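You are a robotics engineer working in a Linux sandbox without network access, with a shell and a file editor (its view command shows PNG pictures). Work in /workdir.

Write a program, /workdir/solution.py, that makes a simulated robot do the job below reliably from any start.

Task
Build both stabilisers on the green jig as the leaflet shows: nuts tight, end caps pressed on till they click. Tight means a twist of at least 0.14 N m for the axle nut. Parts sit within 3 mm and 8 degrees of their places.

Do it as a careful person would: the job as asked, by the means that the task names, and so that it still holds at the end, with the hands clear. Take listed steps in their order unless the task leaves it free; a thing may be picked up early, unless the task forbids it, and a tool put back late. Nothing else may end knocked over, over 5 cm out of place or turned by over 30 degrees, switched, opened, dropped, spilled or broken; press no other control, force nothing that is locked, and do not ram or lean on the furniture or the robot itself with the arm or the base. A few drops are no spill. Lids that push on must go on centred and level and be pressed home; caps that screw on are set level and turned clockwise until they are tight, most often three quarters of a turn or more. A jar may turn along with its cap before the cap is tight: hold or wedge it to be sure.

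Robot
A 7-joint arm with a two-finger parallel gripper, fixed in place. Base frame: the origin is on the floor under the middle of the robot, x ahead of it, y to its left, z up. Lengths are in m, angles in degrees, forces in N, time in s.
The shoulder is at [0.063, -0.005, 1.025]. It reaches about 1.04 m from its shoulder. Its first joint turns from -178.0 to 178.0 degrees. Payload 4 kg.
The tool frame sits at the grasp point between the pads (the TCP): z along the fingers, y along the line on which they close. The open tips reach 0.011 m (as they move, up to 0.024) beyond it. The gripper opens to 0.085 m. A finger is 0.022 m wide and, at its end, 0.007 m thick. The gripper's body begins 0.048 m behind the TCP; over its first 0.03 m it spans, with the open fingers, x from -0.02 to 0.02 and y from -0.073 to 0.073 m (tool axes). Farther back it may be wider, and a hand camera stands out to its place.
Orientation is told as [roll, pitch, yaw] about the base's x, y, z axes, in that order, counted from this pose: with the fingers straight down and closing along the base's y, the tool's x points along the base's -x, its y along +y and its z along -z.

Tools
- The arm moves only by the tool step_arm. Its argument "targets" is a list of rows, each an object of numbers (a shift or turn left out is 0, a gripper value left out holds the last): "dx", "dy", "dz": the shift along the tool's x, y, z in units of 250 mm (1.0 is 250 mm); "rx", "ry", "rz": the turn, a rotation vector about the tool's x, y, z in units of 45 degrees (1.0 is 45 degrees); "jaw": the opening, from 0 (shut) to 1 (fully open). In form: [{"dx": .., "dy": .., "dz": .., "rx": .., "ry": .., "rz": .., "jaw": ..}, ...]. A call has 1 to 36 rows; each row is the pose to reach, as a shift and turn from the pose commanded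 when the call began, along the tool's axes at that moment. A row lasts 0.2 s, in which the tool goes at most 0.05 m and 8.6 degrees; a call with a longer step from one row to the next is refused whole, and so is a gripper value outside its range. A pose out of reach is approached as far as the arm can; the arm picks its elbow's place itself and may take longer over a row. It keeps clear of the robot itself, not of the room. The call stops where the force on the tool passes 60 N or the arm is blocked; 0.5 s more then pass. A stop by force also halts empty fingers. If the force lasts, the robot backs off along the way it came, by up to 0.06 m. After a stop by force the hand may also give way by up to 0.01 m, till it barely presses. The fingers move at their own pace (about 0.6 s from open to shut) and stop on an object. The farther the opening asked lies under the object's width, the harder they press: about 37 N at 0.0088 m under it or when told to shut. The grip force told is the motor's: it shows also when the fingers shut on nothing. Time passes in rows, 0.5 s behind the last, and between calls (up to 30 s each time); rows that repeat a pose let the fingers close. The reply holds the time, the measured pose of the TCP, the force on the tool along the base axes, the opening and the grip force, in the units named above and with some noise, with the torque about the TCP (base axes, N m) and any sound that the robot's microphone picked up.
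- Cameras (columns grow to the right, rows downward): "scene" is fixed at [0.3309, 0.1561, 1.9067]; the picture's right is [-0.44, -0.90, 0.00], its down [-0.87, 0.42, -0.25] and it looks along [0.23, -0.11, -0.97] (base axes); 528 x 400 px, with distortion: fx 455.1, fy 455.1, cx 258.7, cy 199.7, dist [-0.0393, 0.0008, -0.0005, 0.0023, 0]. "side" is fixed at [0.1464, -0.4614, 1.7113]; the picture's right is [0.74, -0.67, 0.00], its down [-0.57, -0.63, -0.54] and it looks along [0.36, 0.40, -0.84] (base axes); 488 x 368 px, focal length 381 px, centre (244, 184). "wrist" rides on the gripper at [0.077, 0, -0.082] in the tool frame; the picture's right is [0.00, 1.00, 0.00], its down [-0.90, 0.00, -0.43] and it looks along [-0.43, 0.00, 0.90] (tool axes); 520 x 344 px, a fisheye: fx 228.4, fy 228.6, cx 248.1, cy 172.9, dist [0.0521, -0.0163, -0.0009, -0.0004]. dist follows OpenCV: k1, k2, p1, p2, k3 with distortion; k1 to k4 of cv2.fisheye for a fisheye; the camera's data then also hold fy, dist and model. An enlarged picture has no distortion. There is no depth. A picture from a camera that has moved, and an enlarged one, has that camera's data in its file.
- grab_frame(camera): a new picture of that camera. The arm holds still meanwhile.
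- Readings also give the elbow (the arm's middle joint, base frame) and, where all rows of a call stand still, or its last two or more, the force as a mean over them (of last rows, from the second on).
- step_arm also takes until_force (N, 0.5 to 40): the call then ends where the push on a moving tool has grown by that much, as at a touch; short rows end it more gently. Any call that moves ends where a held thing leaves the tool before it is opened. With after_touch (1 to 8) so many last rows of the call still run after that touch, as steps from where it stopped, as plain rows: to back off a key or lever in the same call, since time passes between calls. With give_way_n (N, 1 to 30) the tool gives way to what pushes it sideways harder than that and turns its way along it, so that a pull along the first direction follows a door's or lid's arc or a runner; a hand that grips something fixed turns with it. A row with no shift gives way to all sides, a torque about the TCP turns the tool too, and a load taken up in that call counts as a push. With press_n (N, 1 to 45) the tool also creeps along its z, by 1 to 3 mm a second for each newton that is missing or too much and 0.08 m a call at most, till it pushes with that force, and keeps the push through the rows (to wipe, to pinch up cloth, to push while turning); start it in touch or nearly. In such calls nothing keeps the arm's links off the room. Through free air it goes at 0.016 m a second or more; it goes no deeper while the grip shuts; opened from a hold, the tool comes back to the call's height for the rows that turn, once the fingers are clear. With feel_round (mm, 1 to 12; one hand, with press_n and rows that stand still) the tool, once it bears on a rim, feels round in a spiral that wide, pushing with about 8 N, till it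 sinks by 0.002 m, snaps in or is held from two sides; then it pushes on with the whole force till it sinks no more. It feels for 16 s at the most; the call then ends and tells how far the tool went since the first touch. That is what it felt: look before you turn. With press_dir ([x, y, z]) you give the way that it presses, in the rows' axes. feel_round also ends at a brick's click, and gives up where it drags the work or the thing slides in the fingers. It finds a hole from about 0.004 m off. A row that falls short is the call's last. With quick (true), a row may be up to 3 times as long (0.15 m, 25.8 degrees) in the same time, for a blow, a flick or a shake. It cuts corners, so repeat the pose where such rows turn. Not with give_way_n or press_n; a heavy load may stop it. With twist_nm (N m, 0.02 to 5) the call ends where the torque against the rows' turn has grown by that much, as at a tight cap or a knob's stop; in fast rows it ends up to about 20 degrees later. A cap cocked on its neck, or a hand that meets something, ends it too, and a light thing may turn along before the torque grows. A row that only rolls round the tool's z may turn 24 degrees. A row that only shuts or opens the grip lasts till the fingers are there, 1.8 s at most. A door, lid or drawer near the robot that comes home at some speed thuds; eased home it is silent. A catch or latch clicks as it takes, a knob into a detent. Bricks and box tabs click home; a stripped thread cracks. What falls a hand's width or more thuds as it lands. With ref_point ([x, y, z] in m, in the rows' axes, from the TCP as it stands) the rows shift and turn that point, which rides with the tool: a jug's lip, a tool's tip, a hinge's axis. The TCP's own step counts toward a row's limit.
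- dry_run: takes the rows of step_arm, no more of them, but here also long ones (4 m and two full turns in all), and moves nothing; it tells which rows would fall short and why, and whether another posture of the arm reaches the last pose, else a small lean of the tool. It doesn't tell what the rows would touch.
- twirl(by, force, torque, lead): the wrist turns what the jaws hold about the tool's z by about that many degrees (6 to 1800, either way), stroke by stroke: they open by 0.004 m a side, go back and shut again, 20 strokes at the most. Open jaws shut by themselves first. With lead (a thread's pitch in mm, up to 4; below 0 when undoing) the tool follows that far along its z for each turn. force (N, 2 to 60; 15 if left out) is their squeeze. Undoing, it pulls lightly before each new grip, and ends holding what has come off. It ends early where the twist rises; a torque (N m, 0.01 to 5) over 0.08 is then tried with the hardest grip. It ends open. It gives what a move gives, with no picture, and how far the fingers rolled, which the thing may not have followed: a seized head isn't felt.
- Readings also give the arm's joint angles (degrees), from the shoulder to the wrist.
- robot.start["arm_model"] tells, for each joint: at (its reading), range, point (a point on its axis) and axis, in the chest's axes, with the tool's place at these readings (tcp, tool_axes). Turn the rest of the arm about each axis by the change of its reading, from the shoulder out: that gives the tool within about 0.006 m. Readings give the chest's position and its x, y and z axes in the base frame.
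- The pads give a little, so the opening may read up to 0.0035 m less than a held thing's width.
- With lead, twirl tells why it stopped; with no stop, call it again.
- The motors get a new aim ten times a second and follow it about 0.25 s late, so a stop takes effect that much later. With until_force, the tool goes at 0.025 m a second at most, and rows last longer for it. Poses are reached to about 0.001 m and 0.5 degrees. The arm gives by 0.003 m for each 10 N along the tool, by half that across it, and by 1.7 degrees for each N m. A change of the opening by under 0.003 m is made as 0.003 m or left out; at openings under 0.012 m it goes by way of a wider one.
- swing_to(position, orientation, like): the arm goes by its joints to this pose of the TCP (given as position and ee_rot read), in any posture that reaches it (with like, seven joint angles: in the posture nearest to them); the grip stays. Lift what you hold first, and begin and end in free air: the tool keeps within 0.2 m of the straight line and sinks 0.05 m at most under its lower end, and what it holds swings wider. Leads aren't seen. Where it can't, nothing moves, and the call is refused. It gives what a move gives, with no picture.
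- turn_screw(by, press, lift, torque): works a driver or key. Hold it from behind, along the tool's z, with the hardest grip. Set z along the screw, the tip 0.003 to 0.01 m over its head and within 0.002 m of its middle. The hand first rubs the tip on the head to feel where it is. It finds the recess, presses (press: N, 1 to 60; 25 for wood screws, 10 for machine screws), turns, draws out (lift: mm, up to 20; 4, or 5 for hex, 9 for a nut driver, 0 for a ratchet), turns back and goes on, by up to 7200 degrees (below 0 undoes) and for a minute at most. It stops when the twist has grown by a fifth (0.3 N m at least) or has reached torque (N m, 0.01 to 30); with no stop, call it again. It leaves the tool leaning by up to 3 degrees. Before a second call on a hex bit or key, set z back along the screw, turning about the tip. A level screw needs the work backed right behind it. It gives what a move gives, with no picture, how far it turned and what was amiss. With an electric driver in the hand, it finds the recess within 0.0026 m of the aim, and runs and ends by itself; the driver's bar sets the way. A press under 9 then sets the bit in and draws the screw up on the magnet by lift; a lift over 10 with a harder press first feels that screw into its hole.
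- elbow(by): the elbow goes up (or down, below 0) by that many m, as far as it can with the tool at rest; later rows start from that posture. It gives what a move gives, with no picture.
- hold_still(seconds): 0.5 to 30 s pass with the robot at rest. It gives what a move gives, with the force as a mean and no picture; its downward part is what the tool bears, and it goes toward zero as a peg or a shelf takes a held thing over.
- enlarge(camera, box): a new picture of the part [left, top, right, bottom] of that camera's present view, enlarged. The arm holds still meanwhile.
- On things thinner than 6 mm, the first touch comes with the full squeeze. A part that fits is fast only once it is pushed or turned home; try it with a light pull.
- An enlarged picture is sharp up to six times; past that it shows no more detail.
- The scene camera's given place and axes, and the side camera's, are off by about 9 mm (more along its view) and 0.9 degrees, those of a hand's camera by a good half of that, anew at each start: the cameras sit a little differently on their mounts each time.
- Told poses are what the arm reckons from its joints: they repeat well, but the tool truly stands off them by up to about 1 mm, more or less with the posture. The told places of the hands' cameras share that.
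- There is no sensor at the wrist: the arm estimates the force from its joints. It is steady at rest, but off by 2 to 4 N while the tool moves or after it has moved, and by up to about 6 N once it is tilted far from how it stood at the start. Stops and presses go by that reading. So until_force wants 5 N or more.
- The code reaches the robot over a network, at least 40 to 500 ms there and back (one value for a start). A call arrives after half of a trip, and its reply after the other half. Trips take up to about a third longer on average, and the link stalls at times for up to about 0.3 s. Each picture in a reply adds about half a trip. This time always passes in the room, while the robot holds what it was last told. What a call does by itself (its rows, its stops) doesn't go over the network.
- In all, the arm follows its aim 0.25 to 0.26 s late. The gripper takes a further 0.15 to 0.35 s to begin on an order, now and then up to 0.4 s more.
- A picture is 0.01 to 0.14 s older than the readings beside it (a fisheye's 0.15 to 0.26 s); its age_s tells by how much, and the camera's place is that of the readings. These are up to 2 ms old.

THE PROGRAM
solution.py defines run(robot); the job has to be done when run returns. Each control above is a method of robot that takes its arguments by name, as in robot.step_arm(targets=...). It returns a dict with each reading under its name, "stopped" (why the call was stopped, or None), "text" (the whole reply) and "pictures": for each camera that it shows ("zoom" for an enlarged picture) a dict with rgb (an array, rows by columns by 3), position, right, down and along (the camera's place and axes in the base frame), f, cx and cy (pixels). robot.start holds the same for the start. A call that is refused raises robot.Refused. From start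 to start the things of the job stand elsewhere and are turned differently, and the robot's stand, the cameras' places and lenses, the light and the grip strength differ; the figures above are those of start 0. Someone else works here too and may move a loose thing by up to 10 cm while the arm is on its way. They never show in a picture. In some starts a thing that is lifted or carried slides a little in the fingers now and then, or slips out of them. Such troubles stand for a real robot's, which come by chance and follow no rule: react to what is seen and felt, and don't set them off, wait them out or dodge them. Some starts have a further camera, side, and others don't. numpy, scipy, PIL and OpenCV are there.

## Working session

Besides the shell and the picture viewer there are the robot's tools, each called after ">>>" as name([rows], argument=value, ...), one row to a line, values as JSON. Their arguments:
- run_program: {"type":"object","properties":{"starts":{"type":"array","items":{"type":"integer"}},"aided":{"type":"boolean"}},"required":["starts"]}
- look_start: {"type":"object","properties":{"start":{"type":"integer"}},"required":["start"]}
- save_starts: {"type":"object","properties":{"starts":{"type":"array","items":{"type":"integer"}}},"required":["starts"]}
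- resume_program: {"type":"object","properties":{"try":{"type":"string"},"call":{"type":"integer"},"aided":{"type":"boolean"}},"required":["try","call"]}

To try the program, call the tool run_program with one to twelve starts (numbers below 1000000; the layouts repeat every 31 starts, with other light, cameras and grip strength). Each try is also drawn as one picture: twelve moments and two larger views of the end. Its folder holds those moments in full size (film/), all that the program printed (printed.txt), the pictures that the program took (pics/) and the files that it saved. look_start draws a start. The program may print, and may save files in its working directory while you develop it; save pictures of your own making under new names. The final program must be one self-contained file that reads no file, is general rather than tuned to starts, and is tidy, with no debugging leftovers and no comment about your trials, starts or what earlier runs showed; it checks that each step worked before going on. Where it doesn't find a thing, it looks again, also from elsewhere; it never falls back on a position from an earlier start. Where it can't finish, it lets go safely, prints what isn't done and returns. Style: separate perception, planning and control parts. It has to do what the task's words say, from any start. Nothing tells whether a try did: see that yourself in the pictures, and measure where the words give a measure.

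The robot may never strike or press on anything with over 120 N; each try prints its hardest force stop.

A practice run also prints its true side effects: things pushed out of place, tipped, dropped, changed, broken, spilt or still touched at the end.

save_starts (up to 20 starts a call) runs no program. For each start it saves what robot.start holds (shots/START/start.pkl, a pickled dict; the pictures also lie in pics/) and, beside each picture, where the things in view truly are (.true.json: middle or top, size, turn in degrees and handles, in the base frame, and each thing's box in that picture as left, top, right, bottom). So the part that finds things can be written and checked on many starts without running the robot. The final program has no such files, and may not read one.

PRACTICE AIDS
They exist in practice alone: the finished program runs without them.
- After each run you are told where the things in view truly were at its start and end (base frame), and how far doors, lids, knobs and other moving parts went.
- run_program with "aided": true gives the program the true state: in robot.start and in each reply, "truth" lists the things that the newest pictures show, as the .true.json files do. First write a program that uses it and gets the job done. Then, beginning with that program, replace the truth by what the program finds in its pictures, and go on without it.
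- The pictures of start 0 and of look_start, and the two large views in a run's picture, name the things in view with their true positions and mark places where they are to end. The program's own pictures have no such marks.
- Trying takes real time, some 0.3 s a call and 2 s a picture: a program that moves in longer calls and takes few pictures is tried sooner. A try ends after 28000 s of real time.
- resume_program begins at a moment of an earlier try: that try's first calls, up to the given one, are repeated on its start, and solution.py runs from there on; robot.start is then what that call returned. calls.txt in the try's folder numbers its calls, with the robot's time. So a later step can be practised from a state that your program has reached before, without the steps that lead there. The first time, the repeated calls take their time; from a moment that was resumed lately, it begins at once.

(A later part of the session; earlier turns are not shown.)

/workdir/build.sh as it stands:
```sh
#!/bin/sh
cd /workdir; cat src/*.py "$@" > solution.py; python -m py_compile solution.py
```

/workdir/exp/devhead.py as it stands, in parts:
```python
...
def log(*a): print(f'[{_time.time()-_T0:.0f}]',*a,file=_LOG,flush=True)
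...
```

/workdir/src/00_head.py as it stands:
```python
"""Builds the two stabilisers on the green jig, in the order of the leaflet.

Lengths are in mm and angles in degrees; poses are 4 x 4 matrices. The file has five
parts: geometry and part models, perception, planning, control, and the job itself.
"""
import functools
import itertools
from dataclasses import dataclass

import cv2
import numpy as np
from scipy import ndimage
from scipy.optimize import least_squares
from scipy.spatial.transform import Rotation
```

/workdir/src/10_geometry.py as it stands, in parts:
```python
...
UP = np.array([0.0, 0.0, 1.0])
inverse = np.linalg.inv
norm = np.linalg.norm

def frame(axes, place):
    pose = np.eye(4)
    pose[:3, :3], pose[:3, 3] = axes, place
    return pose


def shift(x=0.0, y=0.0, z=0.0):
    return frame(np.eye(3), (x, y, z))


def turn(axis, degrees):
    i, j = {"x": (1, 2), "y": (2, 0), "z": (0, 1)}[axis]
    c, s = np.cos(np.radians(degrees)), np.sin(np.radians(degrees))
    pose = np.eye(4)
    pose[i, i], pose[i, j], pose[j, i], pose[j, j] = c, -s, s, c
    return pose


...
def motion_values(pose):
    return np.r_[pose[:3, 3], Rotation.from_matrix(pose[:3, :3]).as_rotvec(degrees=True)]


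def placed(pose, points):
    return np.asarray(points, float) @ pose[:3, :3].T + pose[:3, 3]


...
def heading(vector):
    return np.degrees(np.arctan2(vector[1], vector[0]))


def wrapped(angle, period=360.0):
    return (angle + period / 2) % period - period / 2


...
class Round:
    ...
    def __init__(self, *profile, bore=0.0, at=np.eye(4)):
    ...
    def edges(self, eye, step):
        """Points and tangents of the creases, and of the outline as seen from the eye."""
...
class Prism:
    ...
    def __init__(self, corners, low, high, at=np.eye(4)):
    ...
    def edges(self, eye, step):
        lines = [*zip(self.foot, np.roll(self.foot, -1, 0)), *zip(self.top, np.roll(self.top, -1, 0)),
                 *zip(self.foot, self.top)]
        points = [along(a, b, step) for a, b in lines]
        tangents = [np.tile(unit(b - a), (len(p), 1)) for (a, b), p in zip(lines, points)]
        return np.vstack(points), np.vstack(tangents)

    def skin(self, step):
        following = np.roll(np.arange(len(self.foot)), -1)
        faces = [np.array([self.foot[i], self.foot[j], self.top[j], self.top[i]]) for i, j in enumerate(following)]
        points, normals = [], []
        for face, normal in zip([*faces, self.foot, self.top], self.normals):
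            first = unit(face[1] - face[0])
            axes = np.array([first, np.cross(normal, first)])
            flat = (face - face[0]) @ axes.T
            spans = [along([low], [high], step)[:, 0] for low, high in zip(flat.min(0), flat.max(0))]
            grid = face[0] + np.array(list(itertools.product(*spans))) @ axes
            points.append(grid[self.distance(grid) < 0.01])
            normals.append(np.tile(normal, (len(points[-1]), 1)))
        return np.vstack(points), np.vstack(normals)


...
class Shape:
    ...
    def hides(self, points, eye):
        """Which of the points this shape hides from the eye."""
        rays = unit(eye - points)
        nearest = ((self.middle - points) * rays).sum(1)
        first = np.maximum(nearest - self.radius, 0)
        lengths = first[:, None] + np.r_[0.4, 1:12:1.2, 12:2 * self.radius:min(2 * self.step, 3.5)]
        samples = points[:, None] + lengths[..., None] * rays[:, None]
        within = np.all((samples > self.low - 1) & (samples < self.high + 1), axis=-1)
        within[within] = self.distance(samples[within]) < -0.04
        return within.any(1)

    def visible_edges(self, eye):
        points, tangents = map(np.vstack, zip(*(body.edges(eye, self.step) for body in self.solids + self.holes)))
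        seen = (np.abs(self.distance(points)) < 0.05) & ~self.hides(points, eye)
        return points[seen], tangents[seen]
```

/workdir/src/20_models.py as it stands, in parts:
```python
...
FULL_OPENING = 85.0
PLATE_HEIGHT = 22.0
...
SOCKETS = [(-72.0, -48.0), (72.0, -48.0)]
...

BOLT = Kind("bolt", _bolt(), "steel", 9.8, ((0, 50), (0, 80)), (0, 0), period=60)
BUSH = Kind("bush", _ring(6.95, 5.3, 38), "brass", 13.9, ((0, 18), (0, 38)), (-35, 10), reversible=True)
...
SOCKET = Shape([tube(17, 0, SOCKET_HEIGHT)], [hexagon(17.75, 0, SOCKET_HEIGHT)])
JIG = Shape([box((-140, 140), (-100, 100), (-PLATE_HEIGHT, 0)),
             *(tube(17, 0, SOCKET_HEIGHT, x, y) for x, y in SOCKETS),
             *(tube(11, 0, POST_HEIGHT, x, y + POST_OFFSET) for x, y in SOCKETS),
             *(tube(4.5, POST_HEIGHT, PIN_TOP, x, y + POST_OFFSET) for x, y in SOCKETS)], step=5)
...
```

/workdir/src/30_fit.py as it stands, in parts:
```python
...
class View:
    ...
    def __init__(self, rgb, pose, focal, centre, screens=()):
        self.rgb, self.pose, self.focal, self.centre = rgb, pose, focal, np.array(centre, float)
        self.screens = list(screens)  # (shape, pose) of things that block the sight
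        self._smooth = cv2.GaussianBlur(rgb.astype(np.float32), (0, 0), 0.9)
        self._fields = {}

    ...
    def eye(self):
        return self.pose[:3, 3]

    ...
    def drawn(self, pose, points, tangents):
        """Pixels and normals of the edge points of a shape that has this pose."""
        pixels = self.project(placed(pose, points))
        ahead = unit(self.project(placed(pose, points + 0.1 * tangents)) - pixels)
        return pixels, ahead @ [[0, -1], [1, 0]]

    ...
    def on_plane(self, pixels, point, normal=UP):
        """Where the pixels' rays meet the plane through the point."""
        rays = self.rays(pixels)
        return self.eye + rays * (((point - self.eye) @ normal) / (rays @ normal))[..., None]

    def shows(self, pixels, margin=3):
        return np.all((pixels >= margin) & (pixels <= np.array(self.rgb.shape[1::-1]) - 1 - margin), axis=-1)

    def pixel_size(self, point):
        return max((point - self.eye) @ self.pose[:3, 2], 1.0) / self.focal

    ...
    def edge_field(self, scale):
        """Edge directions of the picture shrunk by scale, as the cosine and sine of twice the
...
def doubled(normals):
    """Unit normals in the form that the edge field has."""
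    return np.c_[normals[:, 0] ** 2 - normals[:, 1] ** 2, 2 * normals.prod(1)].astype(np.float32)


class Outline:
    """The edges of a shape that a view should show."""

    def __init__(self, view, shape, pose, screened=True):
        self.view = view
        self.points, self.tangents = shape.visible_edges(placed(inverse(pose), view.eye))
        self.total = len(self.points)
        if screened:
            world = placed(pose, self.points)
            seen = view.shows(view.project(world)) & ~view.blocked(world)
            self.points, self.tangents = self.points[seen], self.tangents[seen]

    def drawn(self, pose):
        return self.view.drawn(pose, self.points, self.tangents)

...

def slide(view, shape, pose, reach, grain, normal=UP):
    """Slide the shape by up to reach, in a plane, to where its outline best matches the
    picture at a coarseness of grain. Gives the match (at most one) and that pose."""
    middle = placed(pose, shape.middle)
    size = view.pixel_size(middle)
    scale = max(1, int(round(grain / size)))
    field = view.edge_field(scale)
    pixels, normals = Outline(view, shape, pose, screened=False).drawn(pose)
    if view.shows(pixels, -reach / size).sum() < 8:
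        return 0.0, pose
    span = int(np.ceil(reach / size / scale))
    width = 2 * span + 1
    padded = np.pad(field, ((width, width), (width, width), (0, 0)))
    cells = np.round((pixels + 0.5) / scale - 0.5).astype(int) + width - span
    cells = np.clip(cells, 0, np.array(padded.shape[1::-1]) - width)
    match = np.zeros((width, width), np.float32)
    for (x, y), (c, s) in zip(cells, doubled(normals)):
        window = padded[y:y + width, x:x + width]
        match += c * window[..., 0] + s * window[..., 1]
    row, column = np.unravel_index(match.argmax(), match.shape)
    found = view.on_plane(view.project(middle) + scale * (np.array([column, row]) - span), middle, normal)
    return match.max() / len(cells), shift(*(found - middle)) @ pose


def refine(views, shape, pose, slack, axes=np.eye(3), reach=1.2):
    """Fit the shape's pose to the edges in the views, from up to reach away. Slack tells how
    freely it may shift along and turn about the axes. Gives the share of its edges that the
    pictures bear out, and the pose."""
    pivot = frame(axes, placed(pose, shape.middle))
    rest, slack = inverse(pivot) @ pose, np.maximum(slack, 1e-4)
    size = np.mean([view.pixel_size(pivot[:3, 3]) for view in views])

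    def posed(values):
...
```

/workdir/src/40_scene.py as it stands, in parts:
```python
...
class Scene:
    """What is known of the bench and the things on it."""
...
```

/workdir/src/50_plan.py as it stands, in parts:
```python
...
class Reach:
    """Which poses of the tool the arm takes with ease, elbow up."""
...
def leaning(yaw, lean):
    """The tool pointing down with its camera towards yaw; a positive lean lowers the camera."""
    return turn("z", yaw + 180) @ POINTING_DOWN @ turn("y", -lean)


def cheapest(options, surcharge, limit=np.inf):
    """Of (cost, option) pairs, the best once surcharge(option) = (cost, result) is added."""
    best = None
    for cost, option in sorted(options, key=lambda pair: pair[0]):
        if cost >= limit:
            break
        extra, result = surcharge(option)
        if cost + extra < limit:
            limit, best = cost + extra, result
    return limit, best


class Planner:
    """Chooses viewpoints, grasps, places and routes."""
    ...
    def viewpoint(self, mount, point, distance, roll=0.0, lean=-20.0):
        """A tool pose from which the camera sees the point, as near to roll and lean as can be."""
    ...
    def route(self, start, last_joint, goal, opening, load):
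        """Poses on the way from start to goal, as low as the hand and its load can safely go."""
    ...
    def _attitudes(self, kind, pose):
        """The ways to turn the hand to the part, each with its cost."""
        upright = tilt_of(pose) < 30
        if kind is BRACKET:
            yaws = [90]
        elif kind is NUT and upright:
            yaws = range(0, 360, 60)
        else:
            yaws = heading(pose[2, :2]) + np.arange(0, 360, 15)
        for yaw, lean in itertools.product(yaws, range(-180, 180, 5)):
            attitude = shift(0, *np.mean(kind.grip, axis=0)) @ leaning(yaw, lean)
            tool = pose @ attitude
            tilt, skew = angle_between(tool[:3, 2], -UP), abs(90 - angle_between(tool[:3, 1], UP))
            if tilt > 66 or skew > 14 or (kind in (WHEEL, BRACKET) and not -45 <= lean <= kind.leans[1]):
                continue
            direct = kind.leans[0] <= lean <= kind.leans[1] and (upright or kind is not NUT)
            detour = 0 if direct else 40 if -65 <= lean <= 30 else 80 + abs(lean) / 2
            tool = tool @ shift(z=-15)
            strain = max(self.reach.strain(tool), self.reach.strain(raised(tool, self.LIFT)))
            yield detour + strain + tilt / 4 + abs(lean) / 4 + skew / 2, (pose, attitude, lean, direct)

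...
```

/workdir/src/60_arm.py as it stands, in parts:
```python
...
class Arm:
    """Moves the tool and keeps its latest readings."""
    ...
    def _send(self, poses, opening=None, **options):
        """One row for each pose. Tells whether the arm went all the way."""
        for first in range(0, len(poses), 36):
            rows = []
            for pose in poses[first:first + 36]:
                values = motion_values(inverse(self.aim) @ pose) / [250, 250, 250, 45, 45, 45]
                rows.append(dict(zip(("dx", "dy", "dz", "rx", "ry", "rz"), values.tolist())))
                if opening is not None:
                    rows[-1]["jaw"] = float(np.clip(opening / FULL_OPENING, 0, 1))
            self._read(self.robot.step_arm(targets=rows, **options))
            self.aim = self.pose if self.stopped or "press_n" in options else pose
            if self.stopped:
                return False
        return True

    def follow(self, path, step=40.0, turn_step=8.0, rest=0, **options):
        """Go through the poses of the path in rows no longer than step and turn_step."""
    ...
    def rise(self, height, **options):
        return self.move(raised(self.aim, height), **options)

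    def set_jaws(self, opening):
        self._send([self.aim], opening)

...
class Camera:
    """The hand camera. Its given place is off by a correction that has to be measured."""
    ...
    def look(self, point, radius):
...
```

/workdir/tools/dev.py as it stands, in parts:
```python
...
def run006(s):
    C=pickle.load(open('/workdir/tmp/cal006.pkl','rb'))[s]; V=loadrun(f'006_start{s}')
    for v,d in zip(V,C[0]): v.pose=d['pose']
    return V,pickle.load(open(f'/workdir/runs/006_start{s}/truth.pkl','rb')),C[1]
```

View /workdir/tmp/a.png

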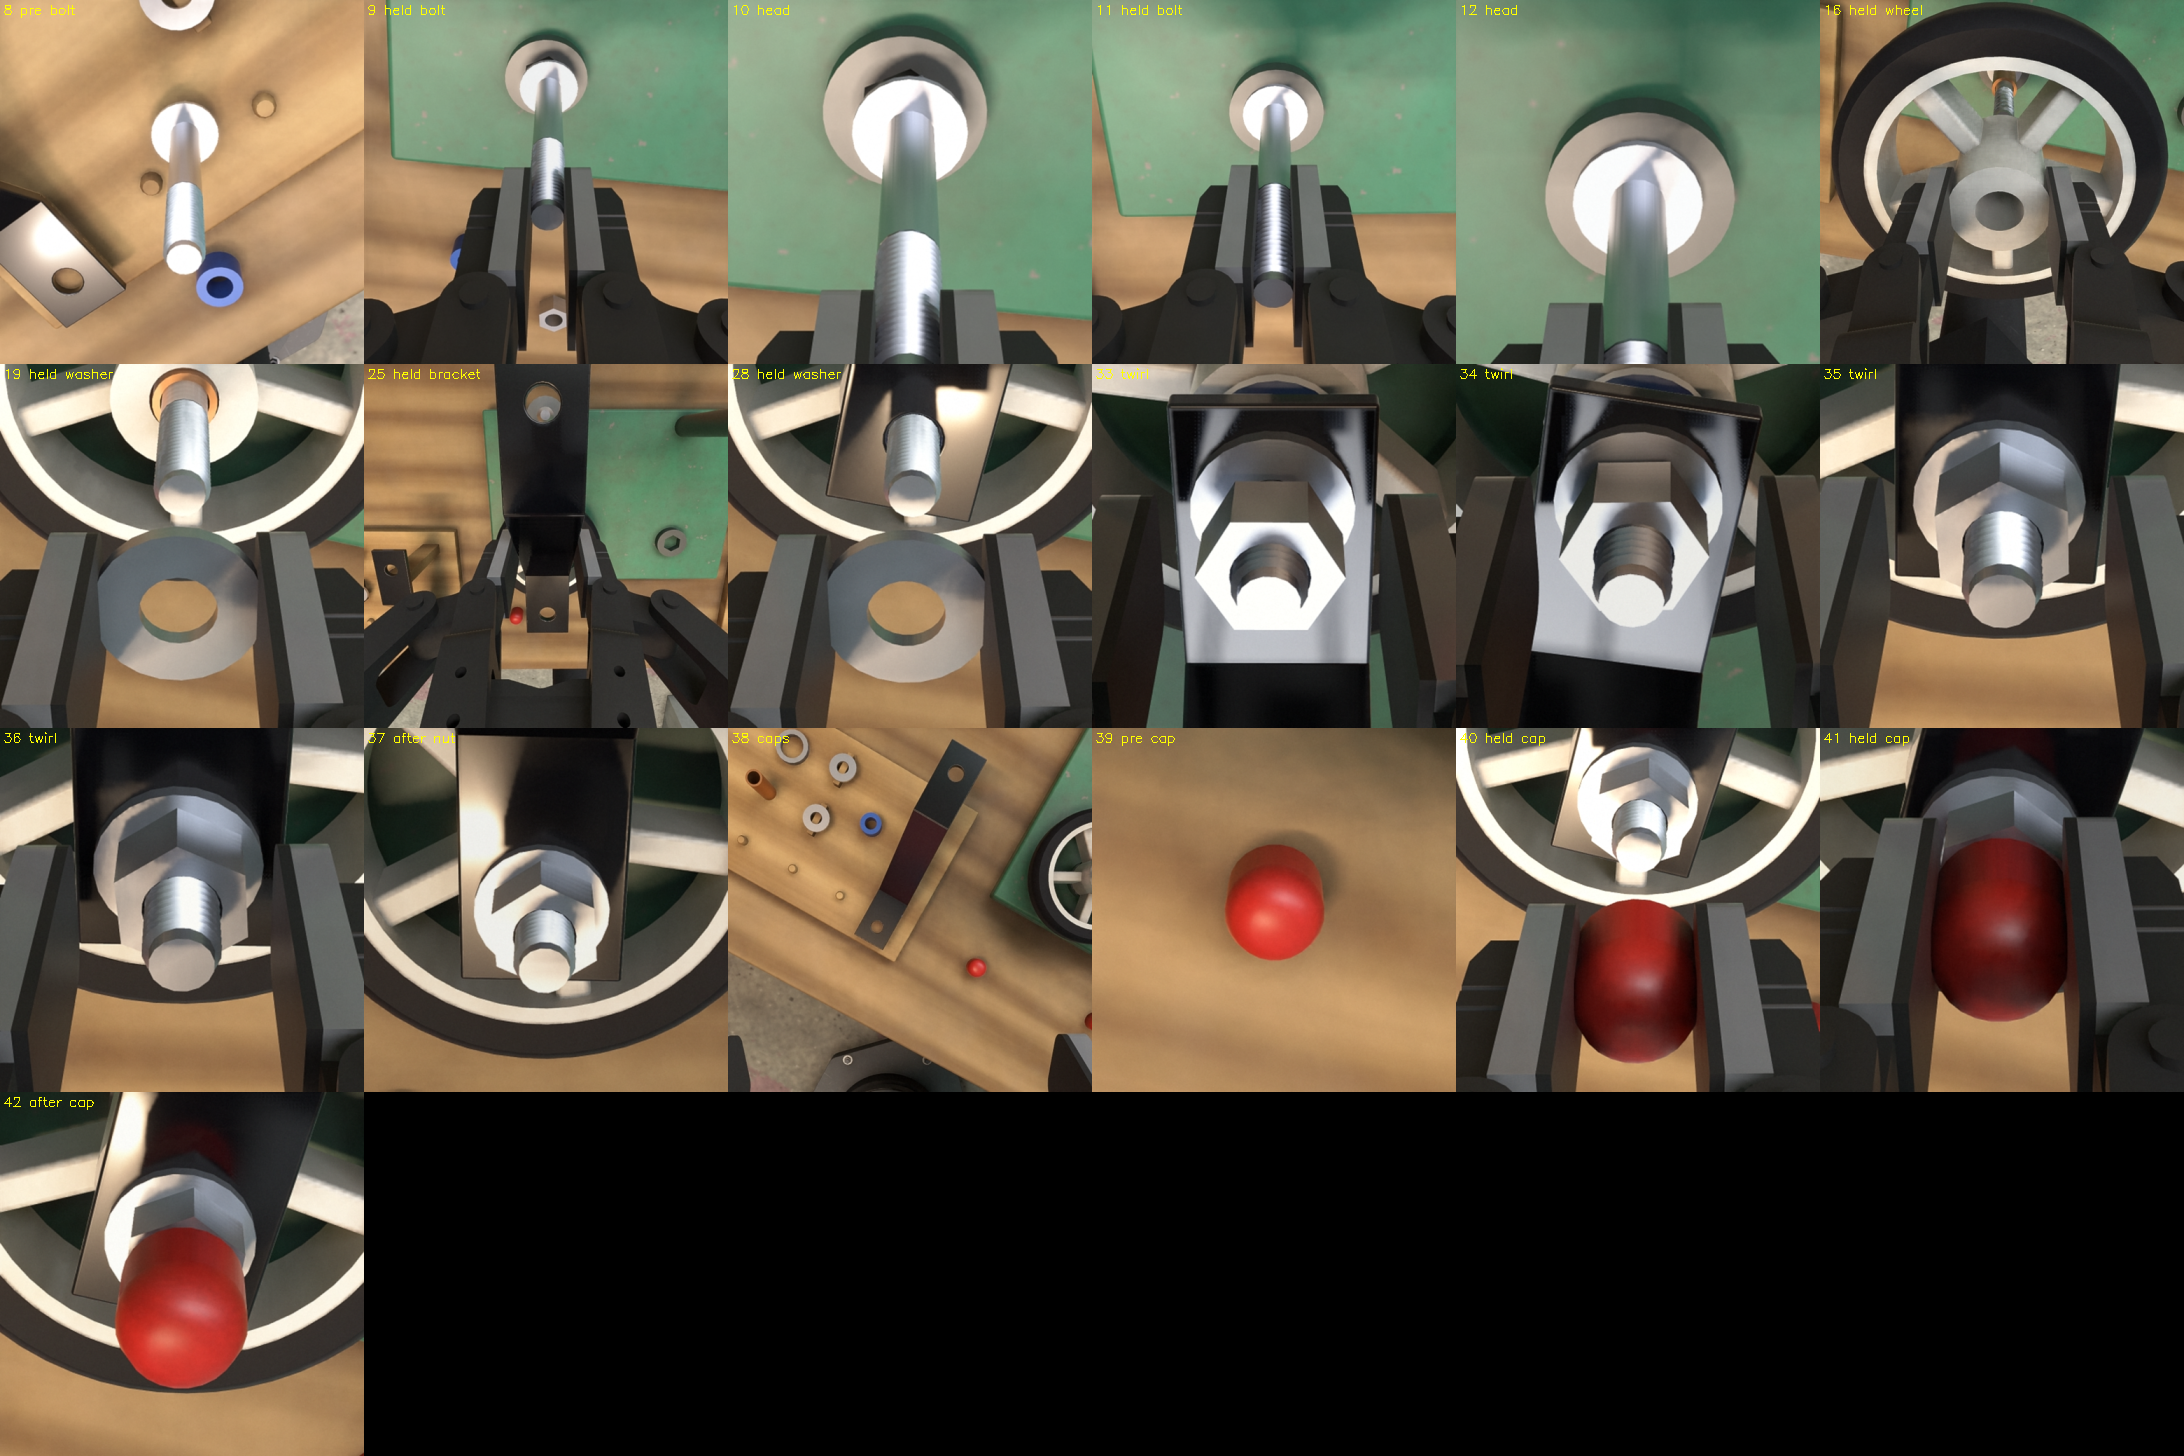

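```bash
cd /workdir
python - <<'E'
s=open('src/30_fit.py').read()
a=s.index('def slide('); b=s.index('def refine(')
s=s[:a]+'''def slide(views, shape, pose, reach, grain, plane=LEVEL):
    """Slide the shape by up to reach, along the plane's two directions, to where its outline best
    matches the pictures at a coarseness of grain. Gives the match (at most one) and that pose."""
    steps = np.arange(-np.ceil(reach / grain), np.ceil(reach / grain) + 1) * grain
    offsets = np.stack(np.meshgrid(steps, steps), axis=-1).reshape(-1, 2) @ plane
    match, expected = np.zeros(len(offsets)), 1.0
    for view in views:
        outline = Outline(view, shape, pose, screened=False, step=max(shape.step, 1.5 * grain))
        if not len(outline.points):
            continue
        scale = max(1, int(round(grain / view.pixel_size(placed(pose, shape.middle)))))
        pixels, normals = outline.drawn(pose)
        local = ((placed(pose, outline.points) - view.eye) @ view.pose[:3, :3]).astype(np.float32)
        x, y, z = local.T[:, None] + (offsets @ view.pose[:3, :3]).astype(np.float32).T[..., None]
        zoom = np.float32(view.focal / scale) / np.maximum(z, 1)
        left, top = ((view.centre + 0.5) / scale - 0.5).astype(np.float32)
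        field = cv2.remap(view.edge_field(scale), left + x * zoom, top + y * zoom, cv2.INTER_LINEAR)
        match += field.reshape(len(offsets), -1) @ doubled(normals).ravel()
        expected += max(view.shows(pixels).sum(), 0.5 * len(pixels) / len(views))
    return match.max() / expected, shift(*offsets[match.argmax()]) @ pose


'''+s[b:]
s=s.replace("def __init__(self, view, shape, pose, screened=True):","def __init__(self, view, shape, pose, screened=True, step=None):").replace("shape.visible_edges(placed(inverse(pose), view.eye))","shape.visible_edges(placed(inverse(pose), view.eye), step or shape.step)")
open('src/30_fit.py','w').write(s)
s=open('src/10_geometry.py').read()
s=s.replace("def visible_edges(self, eye):","def visible_edges(self, eye, step):").replace("body.edges(eye, self.step)","body.edges(eye, step)")
s=s.replace("inverse = np.linalg.inv","LEVEL = np.eye(3)[:2]\ninverse = np.linalg.inv")
open('src/10_geometry.py','w').write(s)
s=open('src/50_plan.py').read()
s=s.replace("yaws = range(0, 360, 60)","yaws = range(30, 360, 60)")
open('src/50_plan.py','w').write(s)
s=open('src/20_models.py').read()
s=s.replace("((0, 50), (0, 80))","((0, 33), (0, 61))")
open('src/20_models.py','w').write(s)
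E
cat > src/44_find.py <<'E'


def has_colour(rgb, colour):
    """Which of these pixels have the colour, judged mostly by the ratios of their channels."""
    red, green, blue = np.moveaxis(np.log(rgb + 8.0), -1, 0)
    redness, blueness = red - green, blue - green
    return {"green": (redness < -0.15) & (blueness < -0.12)}[colour]


def find_jig(view):
    """The jig's pose, first from the size of a green patch and then from its edges, or None."""
    mask = has_colour(view.smooth, "green").astype(np.uint8)
    mask = cv2.morphologyEx(mask, cv2.MORPH_OPEN, np.ones((3, 3), np.uint8))
    best, found = 0.5, None
    for contour in cv2.findContours(mask, cv2.RETR_EXTERNAL, cv2.CHAIN_APPROX_NONE)[0]:
        size = int(np.sqrt(cv2.contourArea(contour)) / 4)
        if size < 12:
            continue
        patch = cv2.morphologyEx(cv2.fillPoly(np.zeros_like(mask), [contour], 1), cv2.MORPH_OPEN,
                                 cv2.getStructuringElement(cv2.MORPH_ELLIPSE, (size | 1, size | 1)))
        if not patch.any():
            continue
        flat = view.on_plane(np.argwhere(patch)[:, ::-1], view.eye - UP) - view.eye
        centre, sides, angle = cv2.minAreaRect(flat[:, :2].astype(np.float32))
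        depth = np.sqrt(np.prod((JIG.high - JIG.low)[:2]) / np.prod(sides))
        yaw = angle + 90 * (sides[1] > sides[0])
        guesses = [shift(*(view.eye + depth * scale * np.r_[centre, -1])) @ turn("z", yaw + half + extra)
                   for scale in (0.97, 1, 1.03, 1.06, 1.09) for half in (0, 180) for extra in (-3, 0, 3)]
        pose = max((slide([view], JIG, guess, 30, 3) for guess in guesses), key=first)[1]
        support, pose = refine([view], JIG, pose, (20, 20, 20, 0, 0, 5), reach=6)
        if support > best:
            best, found = support, pose
    return found
E
sed -i 's/self._smooth/self.smooth/' src/30_fit.py
sed -i 's/^norm = np.linalg.norm/norm = np.linalg.norm\nfirst = operator.itemgetter(0)/' src/10_geometry.py
sed -i 's/^import itertools/import itertools\nimport operator/' src/00_head.py
sed -i 's/key=lambda pair: pair\[0\]/key=first/' src/50_plan.py
sed -i 's/first = unit(face\[1\] - face\[0\])/side = unit(face[1] - face[0])/; s/np.array(\[first, np.cross(normal, first)\])/np.array([side, np.cross(normal, side)])/; s/first = np.maximum(nearest - self.radius, 0)/entry = np.maximum(nearest - self.radius, 0)/; s/lengths = first\[:, None\]/lengths = entry[:, None]/' src/10_geometry.py
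sed -i 's/for first in range(0, len(poses), 36)/for start in range(0, len(poses), 36)/; s/poses\[first:first + 36\]/poses[start:start + 36]/' src/60_arm.py
cat > tmp/t.py <<'E'
exec(open('/workdir/tools/dev.py').read())
import time
for s in (7,10,13,15,19):
    V,T,J=run006(s); t=time.time(); P=find_jig(V[0]); print(s,None if P is None else motion_values(inverse(J)@P),time.time()-t)
E
python tmp/t.py
```

```text
7 [ 0.01  0.3  -0.45 -0.    0.   -0.19] 0.5692739486694336
10 [-0.65  1.48 -1.74  0.   -0.    0.07] 1.1468009948730469
13 [ 0.05  0.14 -4.87 -0.    0.   -0.08] 0.577014684677124
15 [ 1.27  0.96 -3.1  -0.   -0.    0.23] 0.584815263748169
19 [ 1.    3.3  -2.65 -0.    0.   -0.17] 0.5730602741241455
```

```bash
cd /workdir && cat > src/70_job.py <<'E'


# ======================================================================================
# The job
# ======================================================================================

class Mishap(Exception):
    """Something went wrong that another try may mend."""


class GiveUp(Exception):
    """The job cannot be finished."""


class Cell:
    """The arm, its camera and what is known of the scene, with the ways of looking round it."""

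    def __init__(self, robot):
        self.arm = Arm(robot)
        self.camera = Camera(robot, self.arm)
        self.scene = Scene()
        self.planner = Planner(Reach(robot.start), self.scene)
        self.load = np.zeros((0, 3))

    def travel(self, goal, **options):
        arm = self.arm
        path = self.planner.route(arm.aim, arm.joints[-1], goal, arm.opening, self.load)
        return arm.follow(path, step=30 if len(self.load) else 45, **options)

    def view_from(self, point, distance, roll=0.0, lean=-20.0):
        self.travel(self.planner.viewpoint(self.camera.mount, point, distance, roll, lean), opening=FULL_OPENING)

    def find_jig(self):
        reach = self.planner.reach
        self.arm.rise(max(reach.shoulder[2] + 50 - self.arm.aim[2, 3], 1))
        start = reach.bearing(self.arm.pose[:3, 3])
        for bearing in start + np.array([0, -35, 35, -70, 70, -105, 105]):
            self.travel(shift(*reach.shoulder) @ turn("z", bearing) @ shift(380, 0, 55) @ leaning(0, -35))
            jig = find_jig(self.camera.look(placed(self.arm.pose @ self.camera.mount, (0, -20, 400)), 500))
            if jig is not None:
                self.scene.jig = jig
                return
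        raise GiveUp("the jig was not found")

    def calibrate(self):
        scene, sightings = self.scene, []
        sockets = [scene.jig @ shift(x, y) for x, y in SOCKETS]
        for number, distance, roll, lean in [(0, 200, 80, 0), (0, 200, 0, -30), (0, 280, -80, -10),
                                             (1, 200, -80, 0), (1, 280, 0, 0), (1, 200, 80, -25)]:
            self.view_from(sockets[number][:3, 3], distance, roll, lean)
            for seen in (number,) if roll else (0, 1):
                view = self.camera.look(sockets[seen][:3, 3], 40)
                pose = slide([view], SOCKET, sockets[seen], 24, 1)[1]
                support, pose = refine([view], SOCKET, pose, (9, 9, 9, 1, 1, 5), reach=2)
                if support > 0.55:
                    sightings.append((view, seen, pose))
        self.camera.correction, scene.sockets, misfit = calibrate(sightings)
        scene.jig = frame(scene.sockets[0][:3, :3], np.mean(scene.sockets, axis=0)[:3, 3]) @ shift(y=-SOCKETS[0][1])
        return len(sightings), misfit

    def survey(self):
        jig, views = self.scene.jig, []
        for x in range(500, -501, -200):
            point = placed(jig, (x, -90, -PLATE_HEIGHT))
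            self.view_from(point, 400, wrapped(heading(jig[:3, 1]) - self.planner.reach.bearing(point)), -15)
            views += [self.camera.look(placed(jig, (x, y, -PLATE_HEIGHT)), 130) for y in (-180, 10)]
        return views
E
cat > exp/devhead.py <<'E'

import pickle as _pk, time as _time, sys as _sys
_LOG=open('log.txt','w'); _T0=_time.time()
np.set_printoptions(precision=2,suppress=True,linewidth=200)
def log(*a): print(f'[{_time.time()-_T0:.0f}]',*a,file=_LOG,flush=True)
_VIEWS=[]
_look=Camera.look
def _look2(self,*a,tag=None,**k):
    v=_look(self,*a,**k); f=_sys._getframe(1)
    while f.f_code.co_name in('look','<lambda>','_w'): f=f.f_back
    v.n=len(_VIEWS)
    _VIEWS.append(dict(pose=v.pose,tool=v.tool,focal=v.focal,centre=v.centre,tag=tag or f.f_code.co_name,args=a,opening=self.arm.opening,joints=self.arm.joints,corr=self.correction))
    _pk.dump(_VIEWS,open('views.pkl','wb'))
    return v
Camera.look=_look2
E
cat > exp/s1.py <<'E'
def run(robot):
    _pk.dump(robot.start.get('truth'),open('truth.pkl','wb'))
    c=Cell(robot); c.find_jig(); J=c.scene.jig; log(c.calibrate(),motion_values(c.camera.correction),motion_values(inverse(J)@c.scene.jig),c.scene.jig[:3,3],(inverse(c.scene.sockets[0])@c.scene.sockets[1])[:3,3])
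    _pk.dump(c.scene.jig,open('jig.pkl','wb'))
    c.survey()
    c.arm.set_jaws(0); log(c.arm.squeeze); c.camera.look(placed(c.arm.pose,[0,0,10]),25,tag='fing')
E
./build.sh exp/devhead.py exp/s1.py
```

```text
(no output)
```

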